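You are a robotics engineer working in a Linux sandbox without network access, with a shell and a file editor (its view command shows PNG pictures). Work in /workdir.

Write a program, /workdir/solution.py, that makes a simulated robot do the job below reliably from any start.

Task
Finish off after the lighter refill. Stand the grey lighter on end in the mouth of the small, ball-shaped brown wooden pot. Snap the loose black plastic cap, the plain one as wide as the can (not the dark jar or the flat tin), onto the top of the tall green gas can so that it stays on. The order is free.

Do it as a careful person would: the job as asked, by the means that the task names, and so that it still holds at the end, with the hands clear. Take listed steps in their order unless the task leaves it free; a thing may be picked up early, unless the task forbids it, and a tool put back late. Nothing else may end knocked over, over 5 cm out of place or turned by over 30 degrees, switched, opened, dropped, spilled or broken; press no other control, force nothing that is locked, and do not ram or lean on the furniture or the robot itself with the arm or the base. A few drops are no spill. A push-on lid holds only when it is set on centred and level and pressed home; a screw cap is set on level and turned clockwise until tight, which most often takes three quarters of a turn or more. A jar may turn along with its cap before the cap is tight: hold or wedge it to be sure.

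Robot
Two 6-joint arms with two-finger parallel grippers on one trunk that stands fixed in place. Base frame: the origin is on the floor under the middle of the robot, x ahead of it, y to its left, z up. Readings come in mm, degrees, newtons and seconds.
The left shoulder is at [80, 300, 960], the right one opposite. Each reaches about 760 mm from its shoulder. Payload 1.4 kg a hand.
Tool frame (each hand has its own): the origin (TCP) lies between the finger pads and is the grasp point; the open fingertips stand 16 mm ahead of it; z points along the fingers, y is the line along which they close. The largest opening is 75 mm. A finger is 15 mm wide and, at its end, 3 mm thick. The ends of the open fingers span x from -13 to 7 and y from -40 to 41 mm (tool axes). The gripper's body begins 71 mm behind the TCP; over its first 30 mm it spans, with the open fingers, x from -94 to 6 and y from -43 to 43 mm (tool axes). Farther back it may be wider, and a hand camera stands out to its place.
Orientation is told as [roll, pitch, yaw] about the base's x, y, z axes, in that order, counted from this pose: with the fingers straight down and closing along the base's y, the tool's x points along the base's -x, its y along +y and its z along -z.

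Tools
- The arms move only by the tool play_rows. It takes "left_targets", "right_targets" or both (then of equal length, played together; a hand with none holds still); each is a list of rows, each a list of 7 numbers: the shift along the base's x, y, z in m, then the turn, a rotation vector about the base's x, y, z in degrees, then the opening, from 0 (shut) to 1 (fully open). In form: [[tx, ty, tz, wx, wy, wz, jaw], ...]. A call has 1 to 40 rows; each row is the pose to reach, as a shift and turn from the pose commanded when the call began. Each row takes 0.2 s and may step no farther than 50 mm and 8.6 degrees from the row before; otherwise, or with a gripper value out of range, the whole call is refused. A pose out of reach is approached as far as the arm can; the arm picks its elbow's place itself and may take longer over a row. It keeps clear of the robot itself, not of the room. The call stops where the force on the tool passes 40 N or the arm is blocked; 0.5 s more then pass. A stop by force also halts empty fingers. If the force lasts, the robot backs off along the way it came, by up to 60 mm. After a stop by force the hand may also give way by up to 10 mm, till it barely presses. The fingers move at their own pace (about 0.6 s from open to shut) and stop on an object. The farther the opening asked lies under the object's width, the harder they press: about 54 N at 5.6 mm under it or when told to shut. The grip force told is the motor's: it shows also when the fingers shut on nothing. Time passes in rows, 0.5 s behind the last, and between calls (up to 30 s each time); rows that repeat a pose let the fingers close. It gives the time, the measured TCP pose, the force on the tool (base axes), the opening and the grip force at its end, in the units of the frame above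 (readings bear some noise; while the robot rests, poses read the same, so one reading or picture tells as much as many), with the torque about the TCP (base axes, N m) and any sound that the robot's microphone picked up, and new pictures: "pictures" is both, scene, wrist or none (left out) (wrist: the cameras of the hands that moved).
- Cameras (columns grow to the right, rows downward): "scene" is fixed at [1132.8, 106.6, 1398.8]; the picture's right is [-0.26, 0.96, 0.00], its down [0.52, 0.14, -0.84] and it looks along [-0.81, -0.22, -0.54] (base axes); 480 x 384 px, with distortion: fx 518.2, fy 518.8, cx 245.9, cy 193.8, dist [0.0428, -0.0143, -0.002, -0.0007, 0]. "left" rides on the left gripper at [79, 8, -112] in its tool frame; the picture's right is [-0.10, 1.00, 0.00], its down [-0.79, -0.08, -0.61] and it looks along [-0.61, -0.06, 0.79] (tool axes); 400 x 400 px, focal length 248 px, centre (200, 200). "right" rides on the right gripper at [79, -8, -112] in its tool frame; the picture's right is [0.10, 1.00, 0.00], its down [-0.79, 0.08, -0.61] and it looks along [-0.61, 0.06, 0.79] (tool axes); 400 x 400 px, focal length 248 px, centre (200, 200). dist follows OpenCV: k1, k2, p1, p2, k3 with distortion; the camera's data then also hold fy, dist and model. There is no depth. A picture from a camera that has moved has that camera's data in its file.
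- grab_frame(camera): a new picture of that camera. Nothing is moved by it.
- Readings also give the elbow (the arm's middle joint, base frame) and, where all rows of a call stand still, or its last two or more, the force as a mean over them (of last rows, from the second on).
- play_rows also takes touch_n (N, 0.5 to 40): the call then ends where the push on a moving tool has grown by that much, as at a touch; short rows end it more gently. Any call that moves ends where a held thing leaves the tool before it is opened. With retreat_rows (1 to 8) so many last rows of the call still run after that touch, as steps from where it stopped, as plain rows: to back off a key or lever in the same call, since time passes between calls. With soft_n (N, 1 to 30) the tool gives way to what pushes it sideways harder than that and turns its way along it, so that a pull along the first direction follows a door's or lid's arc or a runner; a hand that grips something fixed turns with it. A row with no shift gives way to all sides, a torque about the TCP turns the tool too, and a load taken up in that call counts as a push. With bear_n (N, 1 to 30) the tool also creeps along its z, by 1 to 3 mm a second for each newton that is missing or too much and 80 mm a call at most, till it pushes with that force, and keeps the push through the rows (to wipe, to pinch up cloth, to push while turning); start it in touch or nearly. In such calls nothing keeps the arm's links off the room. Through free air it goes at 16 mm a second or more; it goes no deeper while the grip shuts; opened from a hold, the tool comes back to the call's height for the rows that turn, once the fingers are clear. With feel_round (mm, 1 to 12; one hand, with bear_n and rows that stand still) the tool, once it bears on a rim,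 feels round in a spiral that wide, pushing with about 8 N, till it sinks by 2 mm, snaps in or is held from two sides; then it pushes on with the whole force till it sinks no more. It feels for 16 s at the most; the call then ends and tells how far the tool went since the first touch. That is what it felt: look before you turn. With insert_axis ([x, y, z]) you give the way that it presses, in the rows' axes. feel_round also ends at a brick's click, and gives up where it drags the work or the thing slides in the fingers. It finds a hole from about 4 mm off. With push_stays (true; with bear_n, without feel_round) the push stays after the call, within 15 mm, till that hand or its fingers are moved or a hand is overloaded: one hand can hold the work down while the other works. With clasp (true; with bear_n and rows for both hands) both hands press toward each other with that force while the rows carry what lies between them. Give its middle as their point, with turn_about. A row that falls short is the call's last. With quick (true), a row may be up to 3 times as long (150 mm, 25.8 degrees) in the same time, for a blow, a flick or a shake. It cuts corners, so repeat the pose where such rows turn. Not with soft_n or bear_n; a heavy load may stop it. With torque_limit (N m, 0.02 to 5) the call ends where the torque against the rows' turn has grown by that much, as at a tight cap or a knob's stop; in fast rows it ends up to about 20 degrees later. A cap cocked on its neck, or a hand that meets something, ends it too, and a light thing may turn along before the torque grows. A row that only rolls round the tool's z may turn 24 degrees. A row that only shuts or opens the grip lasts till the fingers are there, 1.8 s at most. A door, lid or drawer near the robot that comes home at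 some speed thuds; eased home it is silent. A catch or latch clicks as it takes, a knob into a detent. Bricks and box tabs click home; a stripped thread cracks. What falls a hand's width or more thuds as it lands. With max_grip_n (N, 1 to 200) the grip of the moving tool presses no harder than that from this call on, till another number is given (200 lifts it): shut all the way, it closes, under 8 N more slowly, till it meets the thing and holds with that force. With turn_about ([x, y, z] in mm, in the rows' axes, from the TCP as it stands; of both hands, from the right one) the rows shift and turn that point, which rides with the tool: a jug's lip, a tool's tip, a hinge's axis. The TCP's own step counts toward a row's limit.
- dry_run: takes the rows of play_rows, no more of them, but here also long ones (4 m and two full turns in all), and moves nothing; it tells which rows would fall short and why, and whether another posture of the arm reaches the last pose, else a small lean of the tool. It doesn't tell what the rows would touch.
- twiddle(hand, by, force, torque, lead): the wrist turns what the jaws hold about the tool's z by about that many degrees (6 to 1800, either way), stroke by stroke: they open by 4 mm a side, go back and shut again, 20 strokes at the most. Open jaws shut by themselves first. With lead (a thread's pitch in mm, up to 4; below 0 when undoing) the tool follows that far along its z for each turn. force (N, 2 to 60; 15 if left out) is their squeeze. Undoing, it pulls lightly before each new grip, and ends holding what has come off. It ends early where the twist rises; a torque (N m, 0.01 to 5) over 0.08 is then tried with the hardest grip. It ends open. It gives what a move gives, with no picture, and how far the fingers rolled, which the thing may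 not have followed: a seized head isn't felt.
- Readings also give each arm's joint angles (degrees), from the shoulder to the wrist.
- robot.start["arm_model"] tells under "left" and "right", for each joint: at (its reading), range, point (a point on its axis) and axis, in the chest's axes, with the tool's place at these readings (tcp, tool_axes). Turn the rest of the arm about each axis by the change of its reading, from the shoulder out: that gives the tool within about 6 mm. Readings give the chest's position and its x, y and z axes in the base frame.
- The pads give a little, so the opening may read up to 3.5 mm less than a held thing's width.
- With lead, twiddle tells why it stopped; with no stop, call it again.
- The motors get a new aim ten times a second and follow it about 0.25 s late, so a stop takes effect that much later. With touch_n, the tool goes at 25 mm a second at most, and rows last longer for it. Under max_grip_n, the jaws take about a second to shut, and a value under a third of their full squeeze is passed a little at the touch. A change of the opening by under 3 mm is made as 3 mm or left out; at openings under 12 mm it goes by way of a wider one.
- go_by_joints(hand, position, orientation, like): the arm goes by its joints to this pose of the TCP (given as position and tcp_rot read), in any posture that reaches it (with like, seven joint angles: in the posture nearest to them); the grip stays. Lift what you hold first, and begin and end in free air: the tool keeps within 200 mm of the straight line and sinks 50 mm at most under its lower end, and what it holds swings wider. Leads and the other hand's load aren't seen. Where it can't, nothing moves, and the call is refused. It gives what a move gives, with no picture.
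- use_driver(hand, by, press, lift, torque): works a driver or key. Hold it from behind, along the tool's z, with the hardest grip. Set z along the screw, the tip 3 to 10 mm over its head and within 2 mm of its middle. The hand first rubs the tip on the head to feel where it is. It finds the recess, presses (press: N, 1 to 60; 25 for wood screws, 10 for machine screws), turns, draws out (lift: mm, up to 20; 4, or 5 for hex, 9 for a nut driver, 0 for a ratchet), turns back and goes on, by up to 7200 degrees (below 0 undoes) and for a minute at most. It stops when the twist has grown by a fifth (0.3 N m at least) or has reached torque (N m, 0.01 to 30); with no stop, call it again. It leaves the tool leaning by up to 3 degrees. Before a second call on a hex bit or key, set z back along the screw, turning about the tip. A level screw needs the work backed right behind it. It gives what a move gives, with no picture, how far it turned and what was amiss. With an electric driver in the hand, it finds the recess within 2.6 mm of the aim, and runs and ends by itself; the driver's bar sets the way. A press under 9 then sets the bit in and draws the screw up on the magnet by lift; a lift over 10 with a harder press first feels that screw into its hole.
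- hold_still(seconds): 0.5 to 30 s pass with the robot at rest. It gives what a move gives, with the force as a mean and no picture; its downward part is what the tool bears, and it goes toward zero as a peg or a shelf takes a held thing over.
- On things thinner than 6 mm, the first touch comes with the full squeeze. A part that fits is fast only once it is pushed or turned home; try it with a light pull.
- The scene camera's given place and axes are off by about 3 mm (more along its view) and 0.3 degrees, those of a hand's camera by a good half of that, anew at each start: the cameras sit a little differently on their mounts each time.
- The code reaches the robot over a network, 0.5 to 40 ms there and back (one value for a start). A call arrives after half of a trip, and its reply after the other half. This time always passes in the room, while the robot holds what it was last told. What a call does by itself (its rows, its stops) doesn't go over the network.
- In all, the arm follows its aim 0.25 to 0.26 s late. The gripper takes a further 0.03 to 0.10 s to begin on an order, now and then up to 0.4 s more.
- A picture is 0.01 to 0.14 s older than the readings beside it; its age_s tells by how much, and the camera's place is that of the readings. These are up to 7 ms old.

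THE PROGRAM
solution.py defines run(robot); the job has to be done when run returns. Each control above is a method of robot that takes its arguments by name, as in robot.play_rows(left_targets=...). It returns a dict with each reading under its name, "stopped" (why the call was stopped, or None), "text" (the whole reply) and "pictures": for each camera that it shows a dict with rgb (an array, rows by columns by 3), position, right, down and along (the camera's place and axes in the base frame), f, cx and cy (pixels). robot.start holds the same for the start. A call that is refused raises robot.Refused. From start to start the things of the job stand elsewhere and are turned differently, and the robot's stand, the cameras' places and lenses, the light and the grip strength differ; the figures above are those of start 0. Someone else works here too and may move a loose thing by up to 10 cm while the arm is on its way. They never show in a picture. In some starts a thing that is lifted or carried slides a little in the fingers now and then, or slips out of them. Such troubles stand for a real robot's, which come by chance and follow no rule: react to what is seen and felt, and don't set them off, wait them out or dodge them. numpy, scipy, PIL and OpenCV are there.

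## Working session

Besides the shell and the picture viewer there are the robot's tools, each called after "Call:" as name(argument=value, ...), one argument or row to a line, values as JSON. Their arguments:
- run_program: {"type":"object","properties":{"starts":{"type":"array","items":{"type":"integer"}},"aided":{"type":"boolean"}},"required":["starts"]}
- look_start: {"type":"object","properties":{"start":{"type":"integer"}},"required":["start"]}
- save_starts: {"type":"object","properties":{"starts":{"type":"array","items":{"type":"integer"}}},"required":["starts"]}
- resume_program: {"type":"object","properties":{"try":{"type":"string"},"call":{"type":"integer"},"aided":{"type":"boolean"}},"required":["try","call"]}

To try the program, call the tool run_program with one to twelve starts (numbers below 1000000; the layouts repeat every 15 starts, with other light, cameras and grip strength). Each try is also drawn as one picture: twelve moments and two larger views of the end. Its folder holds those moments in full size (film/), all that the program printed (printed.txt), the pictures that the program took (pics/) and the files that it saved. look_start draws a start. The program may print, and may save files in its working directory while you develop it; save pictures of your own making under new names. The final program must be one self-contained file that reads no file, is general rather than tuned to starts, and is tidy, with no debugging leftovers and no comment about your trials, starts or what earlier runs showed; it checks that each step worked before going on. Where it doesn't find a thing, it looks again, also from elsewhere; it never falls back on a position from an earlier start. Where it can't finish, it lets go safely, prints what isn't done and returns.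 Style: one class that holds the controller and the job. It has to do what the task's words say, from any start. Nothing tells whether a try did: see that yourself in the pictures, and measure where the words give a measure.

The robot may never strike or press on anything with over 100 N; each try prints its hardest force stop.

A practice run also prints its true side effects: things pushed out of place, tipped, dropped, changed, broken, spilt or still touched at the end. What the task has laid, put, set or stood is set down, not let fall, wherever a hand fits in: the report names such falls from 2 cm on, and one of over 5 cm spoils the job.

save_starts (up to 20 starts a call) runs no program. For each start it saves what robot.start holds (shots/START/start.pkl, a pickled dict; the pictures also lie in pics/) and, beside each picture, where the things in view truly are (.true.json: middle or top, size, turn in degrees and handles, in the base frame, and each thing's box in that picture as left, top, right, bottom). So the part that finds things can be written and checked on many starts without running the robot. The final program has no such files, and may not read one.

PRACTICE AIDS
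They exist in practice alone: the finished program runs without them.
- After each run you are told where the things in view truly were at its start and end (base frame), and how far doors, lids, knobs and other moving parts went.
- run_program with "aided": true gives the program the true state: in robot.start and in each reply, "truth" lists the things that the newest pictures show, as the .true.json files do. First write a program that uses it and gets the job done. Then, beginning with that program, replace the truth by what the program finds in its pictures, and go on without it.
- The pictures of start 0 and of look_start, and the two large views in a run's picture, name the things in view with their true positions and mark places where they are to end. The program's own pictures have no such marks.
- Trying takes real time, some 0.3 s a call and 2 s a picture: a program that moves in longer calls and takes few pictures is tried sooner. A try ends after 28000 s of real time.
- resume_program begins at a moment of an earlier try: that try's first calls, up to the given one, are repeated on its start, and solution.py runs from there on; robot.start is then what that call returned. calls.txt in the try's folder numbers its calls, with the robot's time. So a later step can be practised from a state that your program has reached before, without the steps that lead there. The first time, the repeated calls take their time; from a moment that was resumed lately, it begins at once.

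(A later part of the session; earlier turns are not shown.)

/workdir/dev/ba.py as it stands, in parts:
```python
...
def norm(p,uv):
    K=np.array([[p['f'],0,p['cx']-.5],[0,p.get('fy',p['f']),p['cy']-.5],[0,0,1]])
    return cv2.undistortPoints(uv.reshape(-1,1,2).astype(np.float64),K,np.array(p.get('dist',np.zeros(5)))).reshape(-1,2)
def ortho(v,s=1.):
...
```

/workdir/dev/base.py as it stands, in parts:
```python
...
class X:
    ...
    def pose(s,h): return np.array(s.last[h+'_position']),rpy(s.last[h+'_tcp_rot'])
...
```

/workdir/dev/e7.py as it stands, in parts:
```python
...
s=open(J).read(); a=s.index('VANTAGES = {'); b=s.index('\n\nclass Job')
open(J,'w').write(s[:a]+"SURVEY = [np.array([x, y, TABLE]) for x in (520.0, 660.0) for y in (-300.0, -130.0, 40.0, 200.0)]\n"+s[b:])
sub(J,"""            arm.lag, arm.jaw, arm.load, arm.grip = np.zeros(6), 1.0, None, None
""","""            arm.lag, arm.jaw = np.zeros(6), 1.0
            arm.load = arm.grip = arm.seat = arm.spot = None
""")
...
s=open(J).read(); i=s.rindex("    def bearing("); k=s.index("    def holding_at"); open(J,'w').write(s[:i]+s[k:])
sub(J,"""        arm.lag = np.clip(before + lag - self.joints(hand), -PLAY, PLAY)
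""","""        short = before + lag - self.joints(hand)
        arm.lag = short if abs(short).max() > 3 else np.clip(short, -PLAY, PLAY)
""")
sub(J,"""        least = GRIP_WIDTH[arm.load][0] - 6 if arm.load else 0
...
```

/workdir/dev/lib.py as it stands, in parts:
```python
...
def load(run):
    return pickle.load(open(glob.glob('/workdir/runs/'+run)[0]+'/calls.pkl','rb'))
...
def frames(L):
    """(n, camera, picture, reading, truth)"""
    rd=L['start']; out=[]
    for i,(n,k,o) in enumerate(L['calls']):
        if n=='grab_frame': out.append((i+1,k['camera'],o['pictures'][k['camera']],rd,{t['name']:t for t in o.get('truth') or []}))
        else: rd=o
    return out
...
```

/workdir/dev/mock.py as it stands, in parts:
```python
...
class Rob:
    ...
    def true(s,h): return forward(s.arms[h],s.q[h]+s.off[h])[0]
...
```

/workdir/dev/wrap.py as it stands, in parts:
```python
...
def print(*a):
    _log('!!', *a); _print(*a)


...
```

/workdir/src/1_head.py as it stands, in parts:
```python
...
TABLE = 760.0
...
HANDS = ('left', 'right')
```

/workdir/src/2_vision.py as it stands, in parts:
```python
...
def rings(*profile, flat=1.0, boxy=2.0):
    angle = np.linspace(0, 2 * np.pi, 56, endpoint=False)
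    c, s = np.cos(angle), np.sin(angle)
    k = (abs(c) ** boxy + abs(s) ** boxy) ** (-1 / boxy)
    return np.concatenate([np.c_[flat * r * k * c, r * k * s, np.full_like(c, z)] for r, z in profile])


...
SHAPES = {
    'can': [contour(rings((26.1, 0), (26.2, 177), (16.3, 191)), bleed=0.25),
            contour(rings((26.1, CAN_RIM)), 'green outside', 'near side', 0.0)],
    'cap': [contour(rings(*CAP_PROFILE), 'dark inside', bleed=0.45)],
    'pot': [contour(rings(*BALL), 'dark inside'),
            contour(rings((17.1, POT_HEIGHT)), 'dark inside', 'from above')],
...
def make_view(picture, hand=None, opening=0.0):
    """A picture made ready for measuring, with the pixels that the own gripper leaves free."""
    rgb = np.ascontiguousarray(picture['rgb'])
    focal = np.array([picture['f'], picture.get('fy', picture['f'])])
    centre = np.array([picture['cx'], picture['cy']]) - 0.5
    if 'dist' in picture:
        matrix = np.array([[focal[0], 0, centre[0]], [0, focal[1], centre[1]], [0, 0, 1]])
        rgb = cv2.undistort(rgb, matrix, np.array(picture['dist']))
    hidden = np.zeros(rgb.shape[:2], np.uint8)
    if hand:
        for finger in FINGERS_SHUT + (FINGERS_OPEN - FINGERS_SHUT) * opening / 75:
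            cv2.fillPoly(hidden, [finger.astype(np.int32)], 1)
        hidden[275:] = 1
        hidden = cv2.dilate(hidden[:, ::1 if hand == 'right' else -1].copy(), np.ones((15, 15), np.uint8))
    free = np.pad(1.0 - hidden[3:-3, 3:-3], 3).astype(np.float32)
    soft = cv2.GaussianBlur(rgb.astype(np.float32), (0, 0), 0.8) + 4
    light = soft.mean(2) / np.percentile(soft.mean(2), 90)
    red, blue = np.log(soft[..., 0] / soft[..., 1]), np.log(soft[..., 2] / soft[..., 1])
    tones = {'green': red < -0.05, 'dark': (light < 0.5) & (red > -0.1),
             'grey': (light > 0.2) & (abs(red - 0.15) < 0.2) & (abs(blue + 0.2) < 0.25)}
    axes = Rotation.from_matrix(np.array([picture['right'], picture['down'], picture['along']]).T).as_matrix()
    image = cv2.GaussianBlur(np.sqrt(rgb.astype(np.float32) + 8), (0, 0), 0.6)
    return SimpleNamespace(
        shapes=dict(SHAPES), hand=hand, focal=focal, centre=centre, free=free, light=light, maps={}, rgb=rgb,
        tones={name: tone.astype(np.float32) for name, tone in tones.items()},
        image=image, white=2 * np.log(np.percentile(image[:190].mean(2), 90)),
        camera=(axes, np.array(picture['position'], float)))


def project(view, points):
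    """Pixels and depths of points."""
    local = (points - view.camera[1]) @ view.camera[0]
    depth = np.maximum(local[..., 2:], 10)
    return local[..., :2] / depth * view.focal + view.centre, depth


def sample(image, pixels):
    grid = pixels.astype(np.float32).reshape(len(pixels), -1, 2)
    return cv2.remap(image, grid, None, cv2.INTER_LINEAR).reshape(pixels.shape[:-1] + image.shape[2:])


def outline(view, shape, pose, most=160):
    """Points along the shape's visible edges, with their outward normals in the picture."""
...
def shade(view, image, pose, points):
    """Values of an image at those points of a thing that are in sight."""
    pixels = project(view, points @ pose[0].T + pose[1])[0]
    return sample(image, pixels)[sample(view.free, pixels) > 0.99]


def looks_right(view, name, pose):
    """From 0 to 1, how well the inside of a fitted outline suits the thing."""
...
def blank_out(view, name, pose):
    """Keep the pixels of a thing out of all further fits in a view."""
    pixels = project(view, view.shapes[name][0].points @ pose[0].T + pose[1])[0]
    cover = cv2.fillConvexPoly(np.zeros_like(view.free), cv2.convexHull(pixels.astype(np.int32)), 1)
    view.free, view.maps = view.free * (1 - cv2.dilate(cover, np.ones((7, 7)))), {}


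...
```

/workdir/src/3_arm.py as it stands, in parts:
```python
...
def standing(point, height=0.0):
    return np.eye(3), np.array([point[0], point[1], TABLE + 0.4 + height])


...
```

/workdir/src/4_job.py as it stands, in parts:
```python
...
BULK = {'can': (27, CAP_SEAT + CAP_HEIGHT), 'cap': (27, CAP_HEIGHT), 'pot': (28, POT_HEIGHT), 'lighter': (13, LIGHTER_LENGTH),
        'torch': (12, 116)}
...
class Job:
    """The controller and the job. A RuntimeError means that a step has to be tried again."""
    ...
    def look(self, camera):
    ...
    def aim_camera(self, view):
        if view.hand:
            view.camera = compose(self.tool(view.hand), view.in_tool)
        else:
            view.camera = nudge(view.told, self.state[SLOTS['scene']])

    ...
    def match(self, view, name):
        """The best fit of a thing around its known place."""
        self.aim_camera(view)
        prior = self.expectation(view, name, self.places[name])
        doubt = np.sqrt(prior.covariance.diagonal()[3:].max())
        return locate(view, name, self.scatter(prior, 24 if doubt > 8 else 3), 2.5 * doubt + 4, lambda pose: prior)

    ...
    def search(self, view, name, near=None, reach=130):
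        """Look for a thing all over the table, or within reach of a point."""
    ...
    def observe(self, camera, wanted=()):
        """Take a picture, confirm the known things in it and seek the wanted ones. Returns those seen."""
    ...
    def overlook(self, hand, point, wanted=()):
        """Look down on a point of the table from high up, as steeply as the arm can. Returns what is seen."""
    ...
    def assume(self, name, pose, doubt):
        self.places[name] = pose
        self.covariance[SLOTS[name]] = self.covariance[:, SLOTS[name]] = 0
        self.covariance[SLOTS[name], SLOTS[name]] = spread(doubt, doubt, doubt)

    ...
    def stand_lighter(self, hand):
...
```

View /workdir/v/a.png

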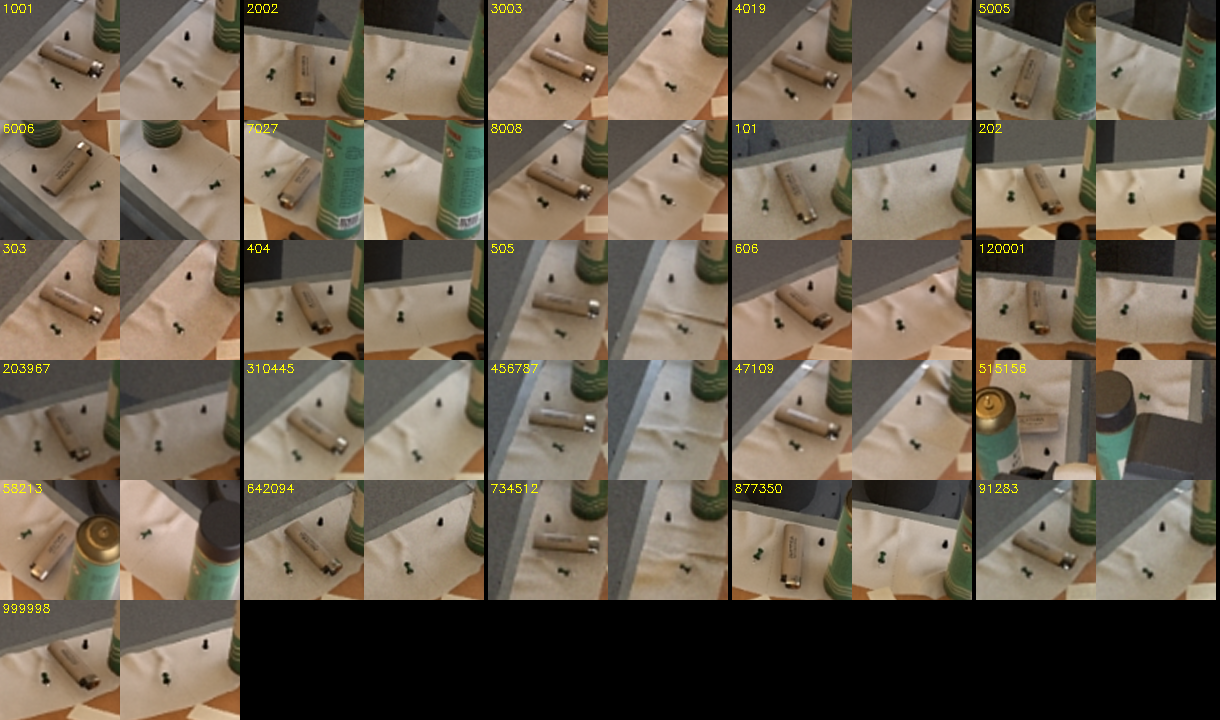

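```bash
cd /workdir && ls runs/029_start734512 && python3 - <<'E'
import glob,re,numpy as np
out=[]
for d in sorted(glob.glob('runs/02[5679]_*')):
    T=open(d+'/log.txt').read()
    g=re.findall(r'grip lighter merit ([\d.]+).*?foot \[([^\]]*)\] pitch ([-\d.]+)',T)
    m=re.search(r"\n#\d+ [^\n]*n=\d+ +\[([^\]]*)\][^\n]*\n(?:   [^\n]*\n)*#\d+ t=\S+ play_rows right n=3 \{'max_grip_n': 20\} \[([^\]]*)\][^\n]*F \[([^\]]*)\]",T)
    def depth(x):
        foot=np.array(eval(x[1])); p=np.radians(float(x[2])); ax=np.array([-np.sin(p),0,-np.cos(p)]); n=np.array([ax[2],0,-ax[0]]); n*=np.sign(n[2])
        return max((np.array(c)-foot)@n for c in((6,0,16),(-4,0,16)))
    k=next(i for i,x in enumerate(g) if float(x[2])<100)
    out.append(f"{d.split('start')[1]:>7} d1 {depth(g[0]):.1f} {depth(g[k-1]):.1f} d2 {depth(g[k]):.1f} {depth(g[k+1]):.1f} sag {eval(m.group(2))[2]-eval(m.group(1))[2]:.1f} Fz {eval(m.group(3))[2]:.1f}")
for i in range(0,len(out),2): print(' | '.join(out[i:i+2]))
E
```

```text
calls.pkl
calls.txt
film
film.png
log.txt
pics
printed.txt
shots.pkl
solution.py
      0 d1 3.3 3.3 d2 4.6 4.4 sag -0.9 Fz 2.4 |      10 d1 3.3 3.1 d2 4.0 4.0 sag 1.1 Fz 1.6
     11 d1 3.8 3.7 d2 4.9 5.8 sag -0.9 Fz 0.6 |      12 d1 4.4 4.6 d2 3.3 3.2 sag -0.1 Fz 1.1
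     14 d1 4.8 5.0 d2 4.8 6.0 sag -1.8 Fz 2.2 |       5 d1 3.8 4.1 d2 4.8 6.0 sag 0.1 Fz 1.5
      6 d1 3.6 2.3 d2 5.7 7.2 sag -0.3 Fz 1.6 |       7 d1 4.2 4.2 d2 5.6 5.7 sag -0.2 Fz -0.3
      8 d1 3.8 4.0 d2 5.7 6.0 sag -0.2 Fz 1.5 |       9 d1 4.8 5.3 d2 7.3 7.4 sag 0.0 Fz 1.6
   1001 d1 3.9 3.2 d2 4.7 6.0 sag 0.2 Fz 2.1 |    2002 d1 4.0 3.7 d2 4.8 4.8 sag -0.5 Fz 0.7
   3003 d1 4.6 4.9 d2 3.8 4.9 sag 0.0 Fz 1.9 |    4019 d1 4.8 4.6 d2 5.6 7.4 sag 0.4 Fz 1.5
   5005 d1 4.7 4.3 d2 4.4 4.6 sag -0.8 Fz 2.6 |    6006 d1 5.0 4.9 d2 5.8 6.8 sag -0.1 Fz 1.6
   7027 d1 1.8 -2.8 d2 3.5 4.8 sag 1.9 Fz 0.1 |    8008 d1 4.8 5.0 d2 5.7 6.9 sag -0.3 Fz 1.0
    101 d1 4.3 4.4 d2 4.8 5.3 sag -0.4 Fz 1.3 |     202 d1 5.5 5.1 d2 5.7 5.6 sag -1.4 Fz 1.7
    303 d1 3.8 4.4 d2 4.9 5.2 sag 0.0 Fz 1.2 |     404 d1 5.3 5.6 d2 5.4 7.6 sag -0.8 Fz 0.1
    505 d1 4.7 4.8 d2 4.5 4.0 sag -0.3 Fz 2.3 |     606 d1 3.2 3.0 d2 6.4 6.4 sag 2.1 Fz 1.1
 120001 d1 4.5 5.0 d2 4.6 5.5 sag 0.4 Fz -0.7 |  203967 d1 6.3 5.9 d2 5.0 -1.0 sag -1.8 Fz 1.7
 310445 d1 3.4 3.5 d2 5.3 7.5 sag 0.2 Fz 1.2 |  456787 d1 3.6 4.4 d2 5.2 6.0 sag -0.5 Fz 2.6
  47109 d1 5.6 5.7 d2 3.9 4.3 sag -0.8 Fz 0.4 |  515156 d1 5.2 4.7 d2 6.7 6.8 sag -1.2 Fz 1.4
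  58213 d1 5.0 5.4 d2 5.2 5.2 sag -1.0 Fz 2.0 |  642094 d1 4.4 5.5 d2 4.5 4.0 sag -0.8 Fz 1.8
 734512 d1 5.0 5.4 d2 6.1 7.7 sag -0.3 Fz 1.3 |  877350 d1 4.6 3.9 d2 4.5 -0.7 sag -0.4 Fz 1.4
  91283 d1 4.8 4.6 d2 7.0 4.5 sag 0.0 Fz 1.0 |  999998 d1 4.7 4.4 d2 5.0 5.1 sag 0.8 Fz 1.4
```

```bash
cd /workdir && for r in 029_start877350 029_start203967 026_start7027 027_start404; do echo $r; grep "\] grip" runs/$r/log.txt | sed 's/ tw \[[^]]*\]//; s/ grip//; s/merit //; s/steady //; s/ err.*//' | awk '{$1=$1};1' | paste - - | cut -c1-170; done
```

```text
029_start877350
[18] lighter 0.71 0.60 foot [30.0, -0.0, -22.3] pitch 142.1	[20] lighter 0.77 0.52 foot [30.6, 0.4, -22.0] pitch 142.1
[41] lighter 0.77 0.43 SLID foot [45.7, 1.3, 33.4] pitch 65.8	[44] lighter 0.72 0.42 SLID foot [47.5, -0.2, 38.6] pitch 67.0
[46] lighter 0.83 0.83 foot [47.4, -0.2, 38.6] pitch 67.0	[48] lighter 0.00 0.97 foot [47.4, -0.2, 38.6] pitch 67.0
[50] lighter 0.00 0.82 foot [47.4, -0.2, 38.6] pitch 67.0	[69] cap 0.99 0.60 SLID foot [15.1, -0.5, 24.2] pitch 49.3
[71] cap 0.97 0.13 SLID foot [18.1, -0.6, 28.1] pitch 51.2	[73] cap 0.98 0.92 foot [18.1, -0.7, 27.9] pitch 51.1
[75] cap 0.66 0.38 SLID foot [19.6, 0.0, 24.9] pitch 47.2	[77] cap 0.76 0.59 SLID foot [19.0, -0.1, 24.4] pitch 47.2
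[79] cap 0.85 0.84 foot [18.9, -0.1, 24.3] pitch 47.0	[81] cap 0.83 0.82 foot [18.9, -0.2, 24.3] pitch 47.0
[83] cap 0.79 0.77 foot [19.3, -0.1, 24.5] pitch 47.1	[85] cap 0.77 0.72 foot [19.1, -0.2, 24.3] pitch 47.0
[87] cap 0.88 0.88 foot [19.0, 0.1, 24.2] pitch 47.0	[89] cap 0.71 0.72 foot [19.3, -0.0, 24.4] pitch 47.1
029_start203967
[22] lighter 0.90 0.73 foot [25.6, -0.3, -17.7] pitch 140.5	[25] lighter 1.00 0.81 foot [26.1, 0.4, -17.7] pitch 140.5
[42] lighter 0.90 0.85 foot [51.9, 0.3, 34.7] pitch 66.6	[44] lighter 0.92 0.58 SLID foot [51.9, -0.2, 44.4] pitch 64.0
[46] lighter 0.85 0.86 foot [52.0, -0.5, 44.3] pitch 63.9	[48] lighter 0.88 0.87 foot [52.0, -0.2, 44.4] pitch 63.9
[50] lighter 0.00 0.00 foot [52.0, -0.2, 44.4] pitch 63.9	[79] cap 0.82 0.83 foot [18.7, 0.0, 24.9] pitch 40.8
[82] cap 0.89 0.86 foot [18.7, -0.5, 25.0] pitch 40.9	[84] cap 0.86 0.86 foot [18.8, -0.1, 24.7] pitch 40.6
[86] cap 0.78 0.77 foot [19.1, -0.4, 24.8] pitch 40.6	[88] cap 0.92 0.92 foot [19.0, -0.2, 24.6] pitch 40.6
[90] cap 0.73 0.72 foot [18.9, -0.1, 24.8] pitch 40.8	
026_start7027
[18] lighter 0.73 0.58 foot [31.8, 0.2, -20.7] pitch 142.6	[20] lighter 0.99 0.55 SLID foot [31.2, -1.9, -19.9] pitch 148.6
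[43] lighter 0.77 0.52 SLID foot [43.9, -0.9, 35.0] pitch 64.5	[45] lighter 0.80 0.59 SLID foot [45.2, -0.2, 36.8] pitch 61.9
[47] lighter 0.86 0.86 foot [44.8, -0.2, 36.7] pitch 61.9	[49] lighter 0.89 0.81 foot [44.9, -0.3, 36.8] pitch 61.9
[51] lighter 0.74 0.80 foot [44.9, -0.1, 36.7] pitch 61.9	[53] lighter 0.00 0.00 foot [44.9, -0.1, 36.7] pitch 61.9
[55] lighter 0.00 0.00 foot [44.9, -0.1, 36.7] pitch 61.9	[57] lighter 0.00 0.00 foot [44.9, -0.1, 36.7] pitch 61.9
[75] cap 0.98 0.86 foot [17.8, 0.3, 25.2] pitch 41.1	[78] cap 0.85 0.62 SLID foot [17.1, 0.2, 27.3] pitch 40.3
[80] cap 0.81 0.81 foot [17.3, 0.1, 26.7] pitch 40.0	[82] cap 0.89 0.77 foot [17.6, -0.0, 27.0] pitch 40.0
[84] cap 0.62 0.76 foot [17.3, 0.4, 26.9] pitch 40.0	[86] cap 0.63 0.71 foot [17.2, 0.2, 26.9] pitch 40.0
[88] cap 0.91 0.84 foot [17.3, 0.2, 26.9] pitch 40.0	[90] cap 0.91 0.79 foot [17.4, 0.0, 26.9] pitch 40.0
[92] cap 0.90 0.75 foot [17.2, -0.0, 26.8] pitch 40.1	[94] cap 0.72 0.73 foot [17.0, 0.3, 26.8] pitch 40.0
027_start404
[26] lighter 0.86 0.82 foot [29.1, -0.5, -22.7] pitch 142.4	[28] lighter 1.00 0.93 foot [28.9, -0.1, -22.7] pitch 142.2
[47] lighter 0.85 0.75 foot [47.4, -0.3, 34.0] pitch 65.0	[49] lighter 0.85 0.54 SLID foot [49.3, -1.4, 33.8] pitch 63.8
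[51] lighter 0.87 0.85 foot [48.9, -1.0, 33.8] pitch 63.8	[53] lighter 0.00 0.72 foot [48.9, -1.0, 33.8] pitch 63.8
[55] lighter 0.00 0.70 foot [48.9, -1.0, 33.8] pitch 63.8	[76] cap 0.94 0.61 SLID foot [17.9, 0.3, 25.4] pitch 51.6
[79] cap 0.90 0.35 SLID foot [20.6, 0.3, 23.1] pitch 48.7	[81] cap 0.80 0.81 foot [20.8, 0.3, 22.8] pitch 48.5
[83] cap 0.69 0.73 foot [20.7, -0.0, 22.8] pitch 48.5	[85] cap 0.73 0.72 foot [20.7, 0.3, 22.7] pitch 48.4
[87] cap 0.77 0.68 foot [20.9, 0.5, 22.8] pitch 48.5	[89] cap 0.79 0.77 foot [20.9, 0.4, 22.8] pitch 48.3
[91] cap 0.74 0.73 foot [20.7, -0.2, 22.8] pitch 48.4	[93] cap 0.84 0.84 foot [20.9, 0.4, 22.9] pitch 48.4
[95] cap 0.71 0.59 foot [20.6, 0.1, 22.9] pitch 48.7	
```

Call:
save_starts(
  starts=[100,111,122,133,144,155,166,177,188,199,210,221,232,243,254,265,276,287,298,309],
)

```text
shots/100: start.pkl, pics/000_scene.true.json, pics/000_right.true.json, pics/000_left.true.json
shots/111: start.pkl, pics/000_scene.true.json, pics/000_right.true.json, pics/000_left.true.json
shots/122: start.pkl, pics/000_scene.true.json, pics/000_right.true.json, pics/000_left.true.json
shots/133: start.pkl, pics/000_scene.true.json, pics/000_right.true.json, pics/000_left.true.json
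shots/144: start.pkl, pics/000_scene.true.json, pics/000_right.true.json, pics/000_left.true.json
shots/155: start.pkl, pics/000_scene.true.json, pics/000_right.true.json, pics/000_left.true.json
shots/166: start.pkl, pics/000_scene.true.json, pics/000_right.true.json, pics/000_left.true.json
shots/177: start.pkl, pics/000_scene.true.json, pics/000_right.true.json, pics/000_left.true.json
shots/188: start.pkl, pics/000_scene.true.json, pics/000_right.true.json, pics/000_left.true.json
shots/199: start.pkl, pics/000_scene.true.json, pics/000_right.true.json, pics/000_left.true.json
shots/210: start.pkl, pics/000_scene.true.json, pics/000_right.true.json, pics/000_left.true.json
shots/221: start.pkl, pics/000_scene.true.json, pics/000_right.true.json, pics/000_left.true.json
shots/232: start.pkl, pics/000_scene.true.json, pics/000_right.true.json, pics/000_left.true.json
shots/243: start.pkl, pics/000_scene.true.json, pics/000_right.true.json, pics/000_left.true.json
shots/254: start.pkl, pics/000_scene.true.json, pics/000_right.true.json, pics/000_left.true.json
shots/265: start.pkl, pics/000_scene.true.json, pics/000_right.true.json, pics/000_left.true.json
shots/276: start.pkl, pics/000_scene.true.json, pics/000_right.true.json, pics/000_left.true.json
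shots/287: start.pkl, pics/000_scene.true.json, pics/000_right.true.json, pics/000_left.true.json
shots/298: start.pkl, pics/000_scene.true.json, pics/000_right.true.json, pics/000_left.true.json
shots/309: start.pkl, pics/000_scene.true.json, pics/000_right.true.json, pics/000_left.true.json
```

Call:
save_starts(
  starts=[320,331,342,353,364,375,386,397,408,419,430,441,452,463,474,485,496,507,518,529],
)

```text
shots/320: start.pkl, pics/000_scene.true.json, pics/000_right.true.json, pics/000_left.true.json
shots/331: start.pkl, pics/000_scene.true.json, pics/000_right.true.json, pics/000_left.true.json
shots/342: start.pkl, pics/000_scene.true.json, pics/000_right.true.json, pics/000_left.true.json
shots/353: start.pkl, pics/000_scene.true.json, pics/000_right.true.json, pics/000_left.true.json
shots/364: start.pkl, pics/000_scene.true.json, pics/000_right.true.json, pics/000_left.true.json
shots/375: start.pkl, pics/000_scene.true.json, pics/000_right.true.json, pics/000_left.true.json
shots/386: start.pkl, pics/000_scene.true.json, pics/000_right.true.json, pics/000_left.true.json
shots/397: start.pkl, pics/000_scene.true.json, pics/000_right.true.json, pics/000_left.true.json
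shots/408: start.pkl, pics/000_scene.true.json, pics/000_right.true.json, pics/000_left.true.json
shots/419: start.pkl, pics/000_scene.true.json, pics/000_right.true.json, pics/000_left.true.json
shots/430: start.pkl, pics/000_scene.true.json, pics/000_right.true.json, pics/000_left.true.json
shots/441: start.pkl, pics/000_scene.true.json, pics/000_right.true.json, pics/000_left.true.json
shots/452: start.pkl, pics/000_scene.true.json, pics/000_right.true.json, pics/000_left.true.json
shots/463: start.pkl, pics/000_scene.true.json, pics/000_right.true.json, pics/000_left.true.json
shots/474: start.pkl, pics/000_scene.true.json, pics/000_right.true.json, pics/000_left.true.json
shots/485: start.pkl, pics/000_scene.true.json, pics/000_right.true.json, pics/000_left.true.json
shots/496: start.pkl, pics/000_scene.true.json, pics/000_right.true.json, pics/000_left.true.json
shots/507: start.pkl, pics/000_scene.true.json, pics/000_right.true.json, pics/000_left.true.json
shots/518: start.pkl, pics/000_scene.true.json, pics/000_right.true.json, pics/000_left.true.json
shots/529: start.pkl, pics/000_scene.true.json, pics/000_right.true.json, pics/000_left.true.json
```

Call:
save_starts(
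  starts=[540,551,562,573,584,595,607,618,629,640,651,662,673,684,695,706,717,728,739,750],
)

```text
shots/540: start.pkl, pics/000_scene.true.json, pics/000_right.true.json, pics/000_left.true.json
shots/551: start.pkl, pics/000_scene.true.json, pics/000_right.true.json, pics/000_left.true.json
shots/562: start.pkl, pics/000_scene.true.json, pics/000_right.true.json, pics/000_left.true.json
shots/573: start.pkl, pics/000_scene.true.json, pics/000_right.true.json, pics/000_left.true.json
shots/584: start.pkl, pics/000_scene.true.json, pics/000_right.true.json, pics/000_left.true.json
shots/595: start.pkl, pics/000_scene.true.json, pics/000_right.true.json, pics/000_left.true.json
shots/607: start.pkl, pics/000_scene.true.json, pics/000_right.true.json, pics/000_left.true.json
shots/618: start.pkl, pics/000_scene.true.json, pics/000_right.true.json, pics/000_left.true.json
shots/629: start.pkl, pics/000_scene.true.json, pics/000_right.true.json, pics/000_left.true.json
shots/640: start.pkl, pics/000_scene.true.json, pics/000_right.true.json, pics/000_left.true.json
shots/651: start.pkl, pics/000_scene.true.json, pics/000_right.true.json, pics/000_left.true.json
shots/662: start.pkl, pics/000_scene.true.json, pics/000_right.true.json, pics/000_left.true.json
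shots/673: start.pkl, pics/000_scene.true.json, pics/000_right.true.json, pics/000_left.true.json
shots/684: start.pkl, pics/000_scene.true.json, pics/000_right.true.json, pics/000_left.true.json
shots/695: start.pkl, pics/000_scene.true.json, pics/000_right.true.json, pics/000_left.true.json
shots/706: start.pkl, pics/000_scene.true.json, pics/000_right.true.json, pics/000_left.true.json
shots/717: start.pkl, pics/000_scene.true.json, pics/000_right.true.json, pics/000_left.true.json
shots/728: start.pkl, pics/000_scene.true.json, pics/000_right.true.json, pics/000_left.true.json
shots/739: start.pkl, pics/000_scene.true.json, pics/000_right.true.json, pics/000_left.true.json
shots/750: start.pkl, pics/000_scene.true.json, pics/000_right.true.json, pics/000_left.true.json
```

```bash
cd /workdir && cat > dev/sc.py <<'E'
"""sc.py : first scene search on all saved starts; prints misses, wrong finds and low merits"""
from lib import *
import lib,json,os
def truth(s):
    d=json.load(open(f'/workdir/shots/{s}/pics/000_scene.true.json')); d=d if isinstance(d,list) else next(v for v in d.values() if isinstance(v,list))
    return {t['name']:t for t in d}
LAY={s:(np.array(truth(s)['butane can']['centre'][:2],float),np.array(truth(s)['small wooden pot']['centre'][:2],float)) for s in range(15)}
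class R:
    def __init__(s,n): s.start=pickle.load(open(f'/workdir/shots/{n}/start.pkl','rb'))
    def grab_frame(s,camera): return s.start
_l=lib.locate; M={}
def loc(view,name,*a,**k):
    f=M[name]=_l(view,name,*a,**k); return f
lib.locate=loc
def one(n):
    r=R(n); j=Job(r); j.observe('scene',['can','pot','cap','torch']); can,pot=LAY[n%15]; o=[]
    for name,p in dict(can=can,pot=pot,cap=can+[101,-163],torch=can+[166,-96]).items():
        e=np.hypot(*(M[name].pose[1][:2]-p))
        if name not in j.places: o.append(f'{name} miss {M[name].merit:.2f} e{e:.0f}')
        elif np.hypot(*(j.places[name][1][:2]-p))>15: o.append(f'{name} WRONG {M[name].merit:.2f} {j.places[name][1][:2].round()} e{e:.0f}')
    return n,r.start['pictures']['scene']['position'].round(),o
if __name__=='__main__':
    from multiprocessing import Pool
    A=Pool(2).map(one,sorted(int(d) for d in os.listdir('/workdir/shots')))
    for a in A:
        if a[2]: print(*a)
    print(len(A))
E
cd dev && OMP_NUM_THREADS=1 python3 sc.py
```

```text
0 [1133.  107. 1399.] ['torch miss 0.53 e250']
1 [ 850. -382. 1592.] ['pot miss 0.61 e3']
10 [ 897.  -40. 1622.] ['torch miss 0.46 e4']
100 [ 958. -189. 1542.] ['cap WRONG 0.99 [616.  -1.] e18']
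122 [ 970. -818. 1617.] ['cap miss 0.79 e18']
166 [ 644. -637. 1484.] ['cap miss 0.71 e243']
221 [1092.   47. 1416.] ['torch miss 0.51 e261']
232 [ 903. -334. 1613.] ['pot miss 0.61 e8', 'cap WRONG 0.84 [ 650. -270.] e224']
265 [ 727. -624. 1379.] ['cap miss 0.65 e217', 'torch WRONG 0.89 [672.  52.] e27']
287 [1087.  249. 1393.] ['cap miss 0.73 e5']
331 [ 707. -441. 1636.] ['pot miss 0.34 e6']
397 [1018.  322. 1513.] ['cap miss 0.80 e4']
430 [ 950.  144. 1563.] ['torch miss 0.49 e263']
474 [ 737. -350. 1593.] ['pot miss 0.48 e6']
496 [1038.  313. 1441.] ['torch WRONG 0.82 [695.  38.] e39']
540 [1143.   54. 1390.] ['torch miss 0.49 e264']
551 [ 965.  242. 1525.] ['torch miss 0.57 e288']
562 [ 812. -626. 1422.] ['torch WRONG 0.89 [665.  -1.] e26']
607 [ 851. -401. 1610.] ['pot miss 0.54 e6']
640 [ 870. -511. 1402.] ['torch WRONG 0.92 [672.  47.] e24']
673 [1338.  348. 1631.] ['cap miss 0.80 e8']
684 [ 797. -246. 1610.] ['pot miss 0.53 e9']
728 [ 899. -282. 1613.] ['pot miss 0.62 e6']
739 [ 927.  -22. 1549.] ['torch miss 0.41 e261']
75
```

```bash
cd /workdir/dev && cat > scv.py <<'E'
from sc import *
ims=[]
for n in map(int,sys.argv[1:]):
    r=R(n); j=Job(r); j.observe('scene',['can','pot','cap','torch']); v=j.view; can,pot=LAY[n%15]
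    c,dep=project(v,np.array([[620,-70+(can[1]-113),800.]])); c=c[0]; k=200/(260*v.focal[0]/dep[0,0]); A=np.array([[k,0,200-c[0]*k],[0,k,150-c[1]*k]])
    im=cv2.warpAffine(v.rgb,A,(400,300),flags=cv2.INTER_CUBIC)
    for name in ('can','pot','cap','torch'):
        for _,p,_ in outline(v,SHAPES[name],M[name].pose):
            for q in project(v,p)[0][::2]: cv2.circle(im,tuple((A@np.r_[q,1]).round().astype(int).tolist()),1,{'can':(0,255,0),'pot':(255,255,0),'cap':(0,255,255),'torch':(255,0,255)}[name],-1)
    cv2.putText(im,str(n),(2,14),0,.5,(255,255,0)); ims.append(im); print(n,{k:(round(f.merit,2),round(f.match,2),round(f.surprise,1)) for k,f in M.items()})
while len(ims)%3: ims.append(ims[0]*0)
cv2.imwrite('/workdir/v/a.png',np.vstack([np.hstack(ims[i:i+3]) for i in range(0,len(ims),3)])[...,::-1])
E
python3 scv.py 232 265 496 562 100 331 | sed 's/np.float64//g; s/np.float32//g'
```

```text
232 {'can': ((0.85), (0.85), (0.3)), 'cap': ((0.84), (0.84), (0.4)), 'pot': ((0.61), (0.94), (0.5)), 'torch': ((1.0), (1.0), (1.2))}
265 {'can': ((0.91), (0.91), (0.8)), 'cap': ((0.65), (0.65), (0.4)), 'pot': ((0.96), (0.96), (0.3)), 'torch': ((0.89), (0.89), (0.8))}
496 {'can': ((0.87), (0.87), (0.4)), 'cap': ((0.85), (0.85), (0.4)), 'pot': ((0.99), (0.99), (0.8)), 'torch': ((0.82), (0.82), (0.6))}
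562 {'can': ((0.93), (0.93), (0.6)), 'cap': ((0.99), (0.99), (0.5)), 'pot': ((0.89), (0.89), (0.5)), 'torch': ((0.89), (0.89), (0.7))}
100 {'can': ((0.87), (0.87), (0.3)), 'cap': ((0.99), (0.99), (0.2)), 'pot': ((0.84), (0.84), (0.5)), 'torch': ((0.95), (0.95), (1.8))}
331 {'can': ((0.92), (0.92), (0.5)), 'cap': ((0.99), (0.99), (0.4)), 'pot': ((0.34), (0.93), (0.7)), 'torch': ((0.99), (0.99), (0.7))}
```

View /workdir/v/a.png

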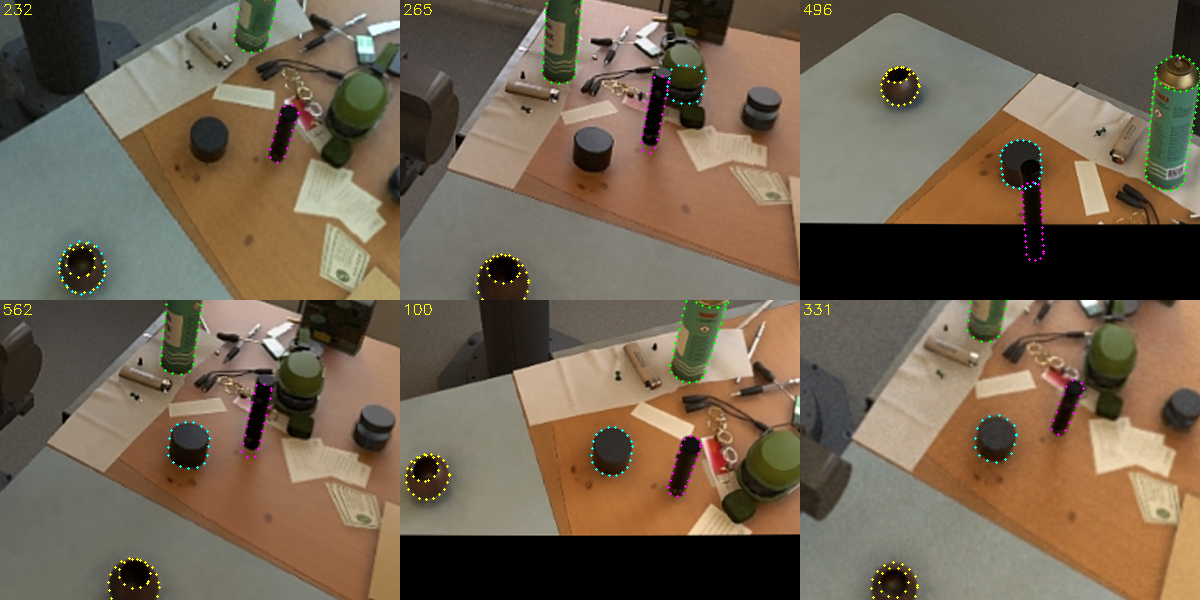

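```bash
cd /workdir/dev && cat > scc.py <<'E'
from sc import *
def one(n):
    r=R(n); j=Job(r); v=j.look('scene'); can,pot=LAY[n%15]; o={}
    soft=cv2.GaussianBlur(v.rgb.astype(np.float32),(0,0),.8)+4; red,blue=np.log(soft[...,0]/soft[...,1]),np.log(soft[...,2]/soft[...,1])
    o['all']=np.median(red),np.median(blue)
    for name,p in dict(can=can,pot=pot,cap=can+[101,-163]).items():
        j.assume(name,standing(p),3); f=j.match(v,name); P=f.pose
        top=rings(*((q,BULK[name][1]) for q in (4,8,11))); eye=v.camera[1]-P[1]; side=rings(*((BULK[name][0]-1,z) for z in np.array([.3,.45,.6])*BULK[name][1])); side=side[side[:,:2]@eye[:2]>.6*26*np.hypot(*eye[:2])]
        m=lambda im,pts:np.median(shade(v,im,P,pts)) if len(shade(v,im,P,pts)) else np.nan
        o[name]=f.match,looks_right(v,name,P),m(v.light,top),m(v.light,side),m(red,top),m(red,side),m(blue,top),m(blue,side),eye[2]/np.linalg.norm(eye)
    ow=[]
    for h in HANDS:
        im=r.start['pictures'][h]['rgb'].astype(np.float32)+4; b=im[300:380,120:280].reshape(-1,3).mean(0); ow+=[np.log(b[0]/b[1]),np.log(b[2]/b[1]),b.mean()]
    o['w']=ow
    return n,o
from multiprocessing import Pool
A=Pool(2).map(one,sorted(int(d) for d in os.listdir('/workdir/shots'))); pickle.dump(A,open('/tmp/scc.pkl','wb'))
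print('match look Ltop Lside Rtop Rside Btop Bside elev')
for k in ('all','can','pot','cap','w'):
    X=np.array([o[k] for n,o in A]); print(k); print(np.nanpercentile(X,[0,5,50,95,100],axis=0))
for n,o in A:
    if o['cap'][1]<.95: print(n,np.array(o['cap']),np.array(o['all']))
X=np.array([o['cap'] for n,o in A]); Y=np.array([o['all'] for n,o in A]); print((X[:,4]-Y[:,0]).std(),X[:,4].std(),(X[:,4]-Y[:,0]).mean())
for k in('cap','pot'): X=np.array([o[k] for n,o in A]); print(k,'ratio',np.nanpercentile(X[:,2]/X[:,3],[0,5,25,50,75,95,100]))
E
OMP_NUM_THREADS=1 python3 scc.py
```

```text
match look Ltop Lside Rtop Rside Btop Bside elev
all
[[-0.04 -0.24]
 [ 0.07 -0.22]
 [ 0.12 -0.16]
 [ 0.15 -0.12]
 [ 0.16 -0.09]]
can
[[ 0.64  1.    0.18  0.42 -0.1  -0.41 -0.68 -0.47  0.6 ]
 [ 0.72  1.    0.24  0.44  0.02 -0.36 -0.62 -0.45  0.65]
 [ 0.88  1.    0.6   0.49  0.09 -0.18 -0.12 -0.39  0.78]
 [ 0.94  1.    1.15  0.75  0.39  0.07 -0.04 -0.12  0.89]
 [ 0.94  1.    1.25  0.8   0.44  0.16  0.   -0.05  0.91]]
pot
[[ 0.72  1.    0.04  0.25  0.2  -0.02 -0.63 -0.35  0.66]
 [ 0.77  1.    0.05  0.26  0.36  0.13 -0.58 -0.29  0.7 ]
 [ 0.9   1.    0.07  0.33  0.53  0.19 -0.32 -0.23  0.86]
 [ 0.99  1.    0.15  0.44  0.7   0.27 -0.16 -0.17  0.96]
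 [ 0.99  1.    0.17  0.49  0.72  0.34 -0.05 -0.09  0.98]]
cap
[[ 0.74  0.6   0.25  0.13 -0.12  0.32 -0.36 -1.09  0.7 ]
 [ 0.85  0.94  0.28  0.13 -0.02  0.36 -0.31 -0.94  0.73]
 [ 0.99  1.    0.34  0.17  0.06  0.55 -0.06 -0.74  0.82]
 [ 0.99  1.    0.48  0.23  0.19  0.61  0.04 -0.22  0.92]
 [ 0.99  1.    0.71  0.28  0.21  0.63  0.07 -0.11  0.95]]
w
[[-0.04 -0.16 44.75 -0.02 -0.18 30.67]
 [ 0.02 -0.12 45.76  0.   -0.15 32.93]
 [ 0.07 -0.06 51.98  0.07 -0.11 39.4 ]
 [ 0.13 -0.02 58.35  0.13 -0.06 51.25]
 [ 0.19  0.01 69.16  0.15 -0.04 57.07]]
122 [ 0.99  0.79  0.52  0.13 -0.01  0.55  0.04 -0.72  0.73] [ 0.13 -0.19]
166 [ 0.98  0.6   0.55  0.14  0.02  0.59  0.01 -0.71  0.77] [ 0.15 -0.21]
232 [ 0.99  0.74  0.32  0.19 -0.12  0.4   0.01 -0.75  0.9 ] [-0.04 -0.09]
265 [ 0.99  0.61  0.71  0.14 -0.01  0.58  0.07 -0.62  0.7 ] [ 0.14 -0.17]
0.0592410861522056 0.05984561621223204 -0.05016562186491986
cap ratio [1.13 1.35 1.7  1.97 2.32 3.26 5.27]
pot ratio [0.15 0.16 0.19 0.21 0.23 0.35 0.41]
```

```bash
cd /workdir/dev && cat > sw.py <<'E'
"""sw.py : search merits of cap and pot, true and best false, in scene shots and in wrist overlooks of runs"""
from sc import *
import re
class Q(R):
    def __init__(s,start): s.start=s.now=start
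    def grab_frame(s,camera): return s.now
def test(j,cam,lay,potted,tag):
    can,pot=LAY[lay]; out=[]; keep=dict(j.places),j.state.copy(),j.covariance.copy()
    for name,p in dict(cap=can+[101,-163],pot=pot).items():
        if name=='pot' and potted: continue
        v=j.look(cam); res=[]
        for rep in range(2):
            j.places,j.state,j.covariance={k:q for k,q in keep[0].items() if k=='can'},keep[1].copy(),keep[2].copy()
            j.search(v,name); f=M[name]
            if not hasattr(f,'pose'): break
            j.aim_camera(v); right=np.hypot(*(f.prior.pose[1][:2]-p))<45
            res.append((right,f.merit,f.prior.pose[1][:2].round()))
            if not right: break
            j.state=keep[1].copy(); j.aim_camera(v); blank_out(v,name,f.pose)
        j.state=keep[1].copy(); j.aim_camera(v); px=project(v,np.array([[*p,TABLE+20]]))[0]; vis=sample(cv2.erode(v.free,np.ones((41,41)),borderValue=0),px)[0]>.99
        out.append((tag,cam!='scene',name,vis,max([m for r,m,_ in res if r],default=0),max([(m,q.tolist()) for r,m,q in res if not r],default=(0,0))))
    return out
def shot(n): return test(Job(R(n)),'scene',n%15,False,n)
def runs(d):
    L=pickle.load(open(d+'/calls.pkl','rb')); T=open(d+'/log.txt').read(); n=int(d.split('start')[1]); out=[]
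    N=[int(x)+1 for x in re.findall(r'== overlook[^\n]*\n(?:#[^\n]*\n)*?#(\d+)[^\n]*\n(?!#)',T)]; sl=int(re.search(r'== stand_lighter.*?#(\d+)',T,re.S).group(1))
    for k,cam,p,rd,_ in frames(L):
        if k in N[:4]:
            q=Q(L['start']); j=Job(q); j.observe('scene',['can','pot','cap']); j.reading=rd; q.now={'pictures':{cam:p}}; j.observe(cam)
            out+=test(j,cam,n%15,k>sl,f'{d[14:]}:{k}')
    return out
if __name__=='__main__':
    from multiprocessing import Pool
    P=Pool(2); A=sum(P.map(shot,sorted(int(d) for d in os.listdir('/workdir/shots')))+P.map(runs,sorted(glob.glob('/workdir/runs/02[679]*'))),[])
    for wrist in (False,True):
        for name in ('cap','pot'):
            B=[a for a in A if a[1]==wrist and a[2]==name]
            print('wrist' if wrist else 'scene',name,len(B),'\n  true low',[(a[0],round(float(a[4]),2)) for a in sorted((a for a in B if a[3]),key=lambda a:a[4])[:7]],'\n  false high',[(a[0],round(float(a[5][0]),2),a[5][1]) for a in sorted(B,key=lambda a:-a[5][0])[:5]])
E
time OMP_NUM_THREADS=1 python3 sw.py
```

```text
scene cap 75 
  true low [(166, 0.0), (232, 0.0), (265, 0.0)] 
  false high [(331, 0.92, [587.0, -281.0]), (728, 0.89, [795.0, 122.0]), (684, 0.88, [793.0, 128.0]), (7, 0.87, [647.0, -281.0]), (232, 0.87, [659.0, -269.0])]
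scene pot 75 
  true low [] 
  false high [(695, 0.49, [633.0, 84.0]), (507, 0.44, [635.0, -116.0]), (441, 0.43, [690.0, 285.0]), (155, 0.41, [690.0, 294.0]), (122, 0.41, [707.0, 292.0])]
wrist cap 104 
  true low [] 
  false high [('029_start999998:5', 0.99, [631.0, -16.0]), ('026_start6006:56', 0.82, [696.0, -207.0]), ('029_start203967:59', 0.79, [693.0, -140.0]), ('027_start101:5', 0.77, [528.0, -262.0]), ('026_start4019:61', 0.75, [594.0, -238.0])]
wrist pot 58 
  true low [] 
  false high [('029_start310445:5', 0.57, [621.0, 88.0]), ('027_start606:3', 0.55, [645.0, 100.0]), ('029_start47109:3', 0.54, [641.0, 107.0]), ('029_start310445:7', 0.54, [638.0, 99.0]), ('029_start203967:3', 0.52, [651.0, 101.0])]
real	2m47.848s
user	5m13.292s
sys	0m7.218s
```

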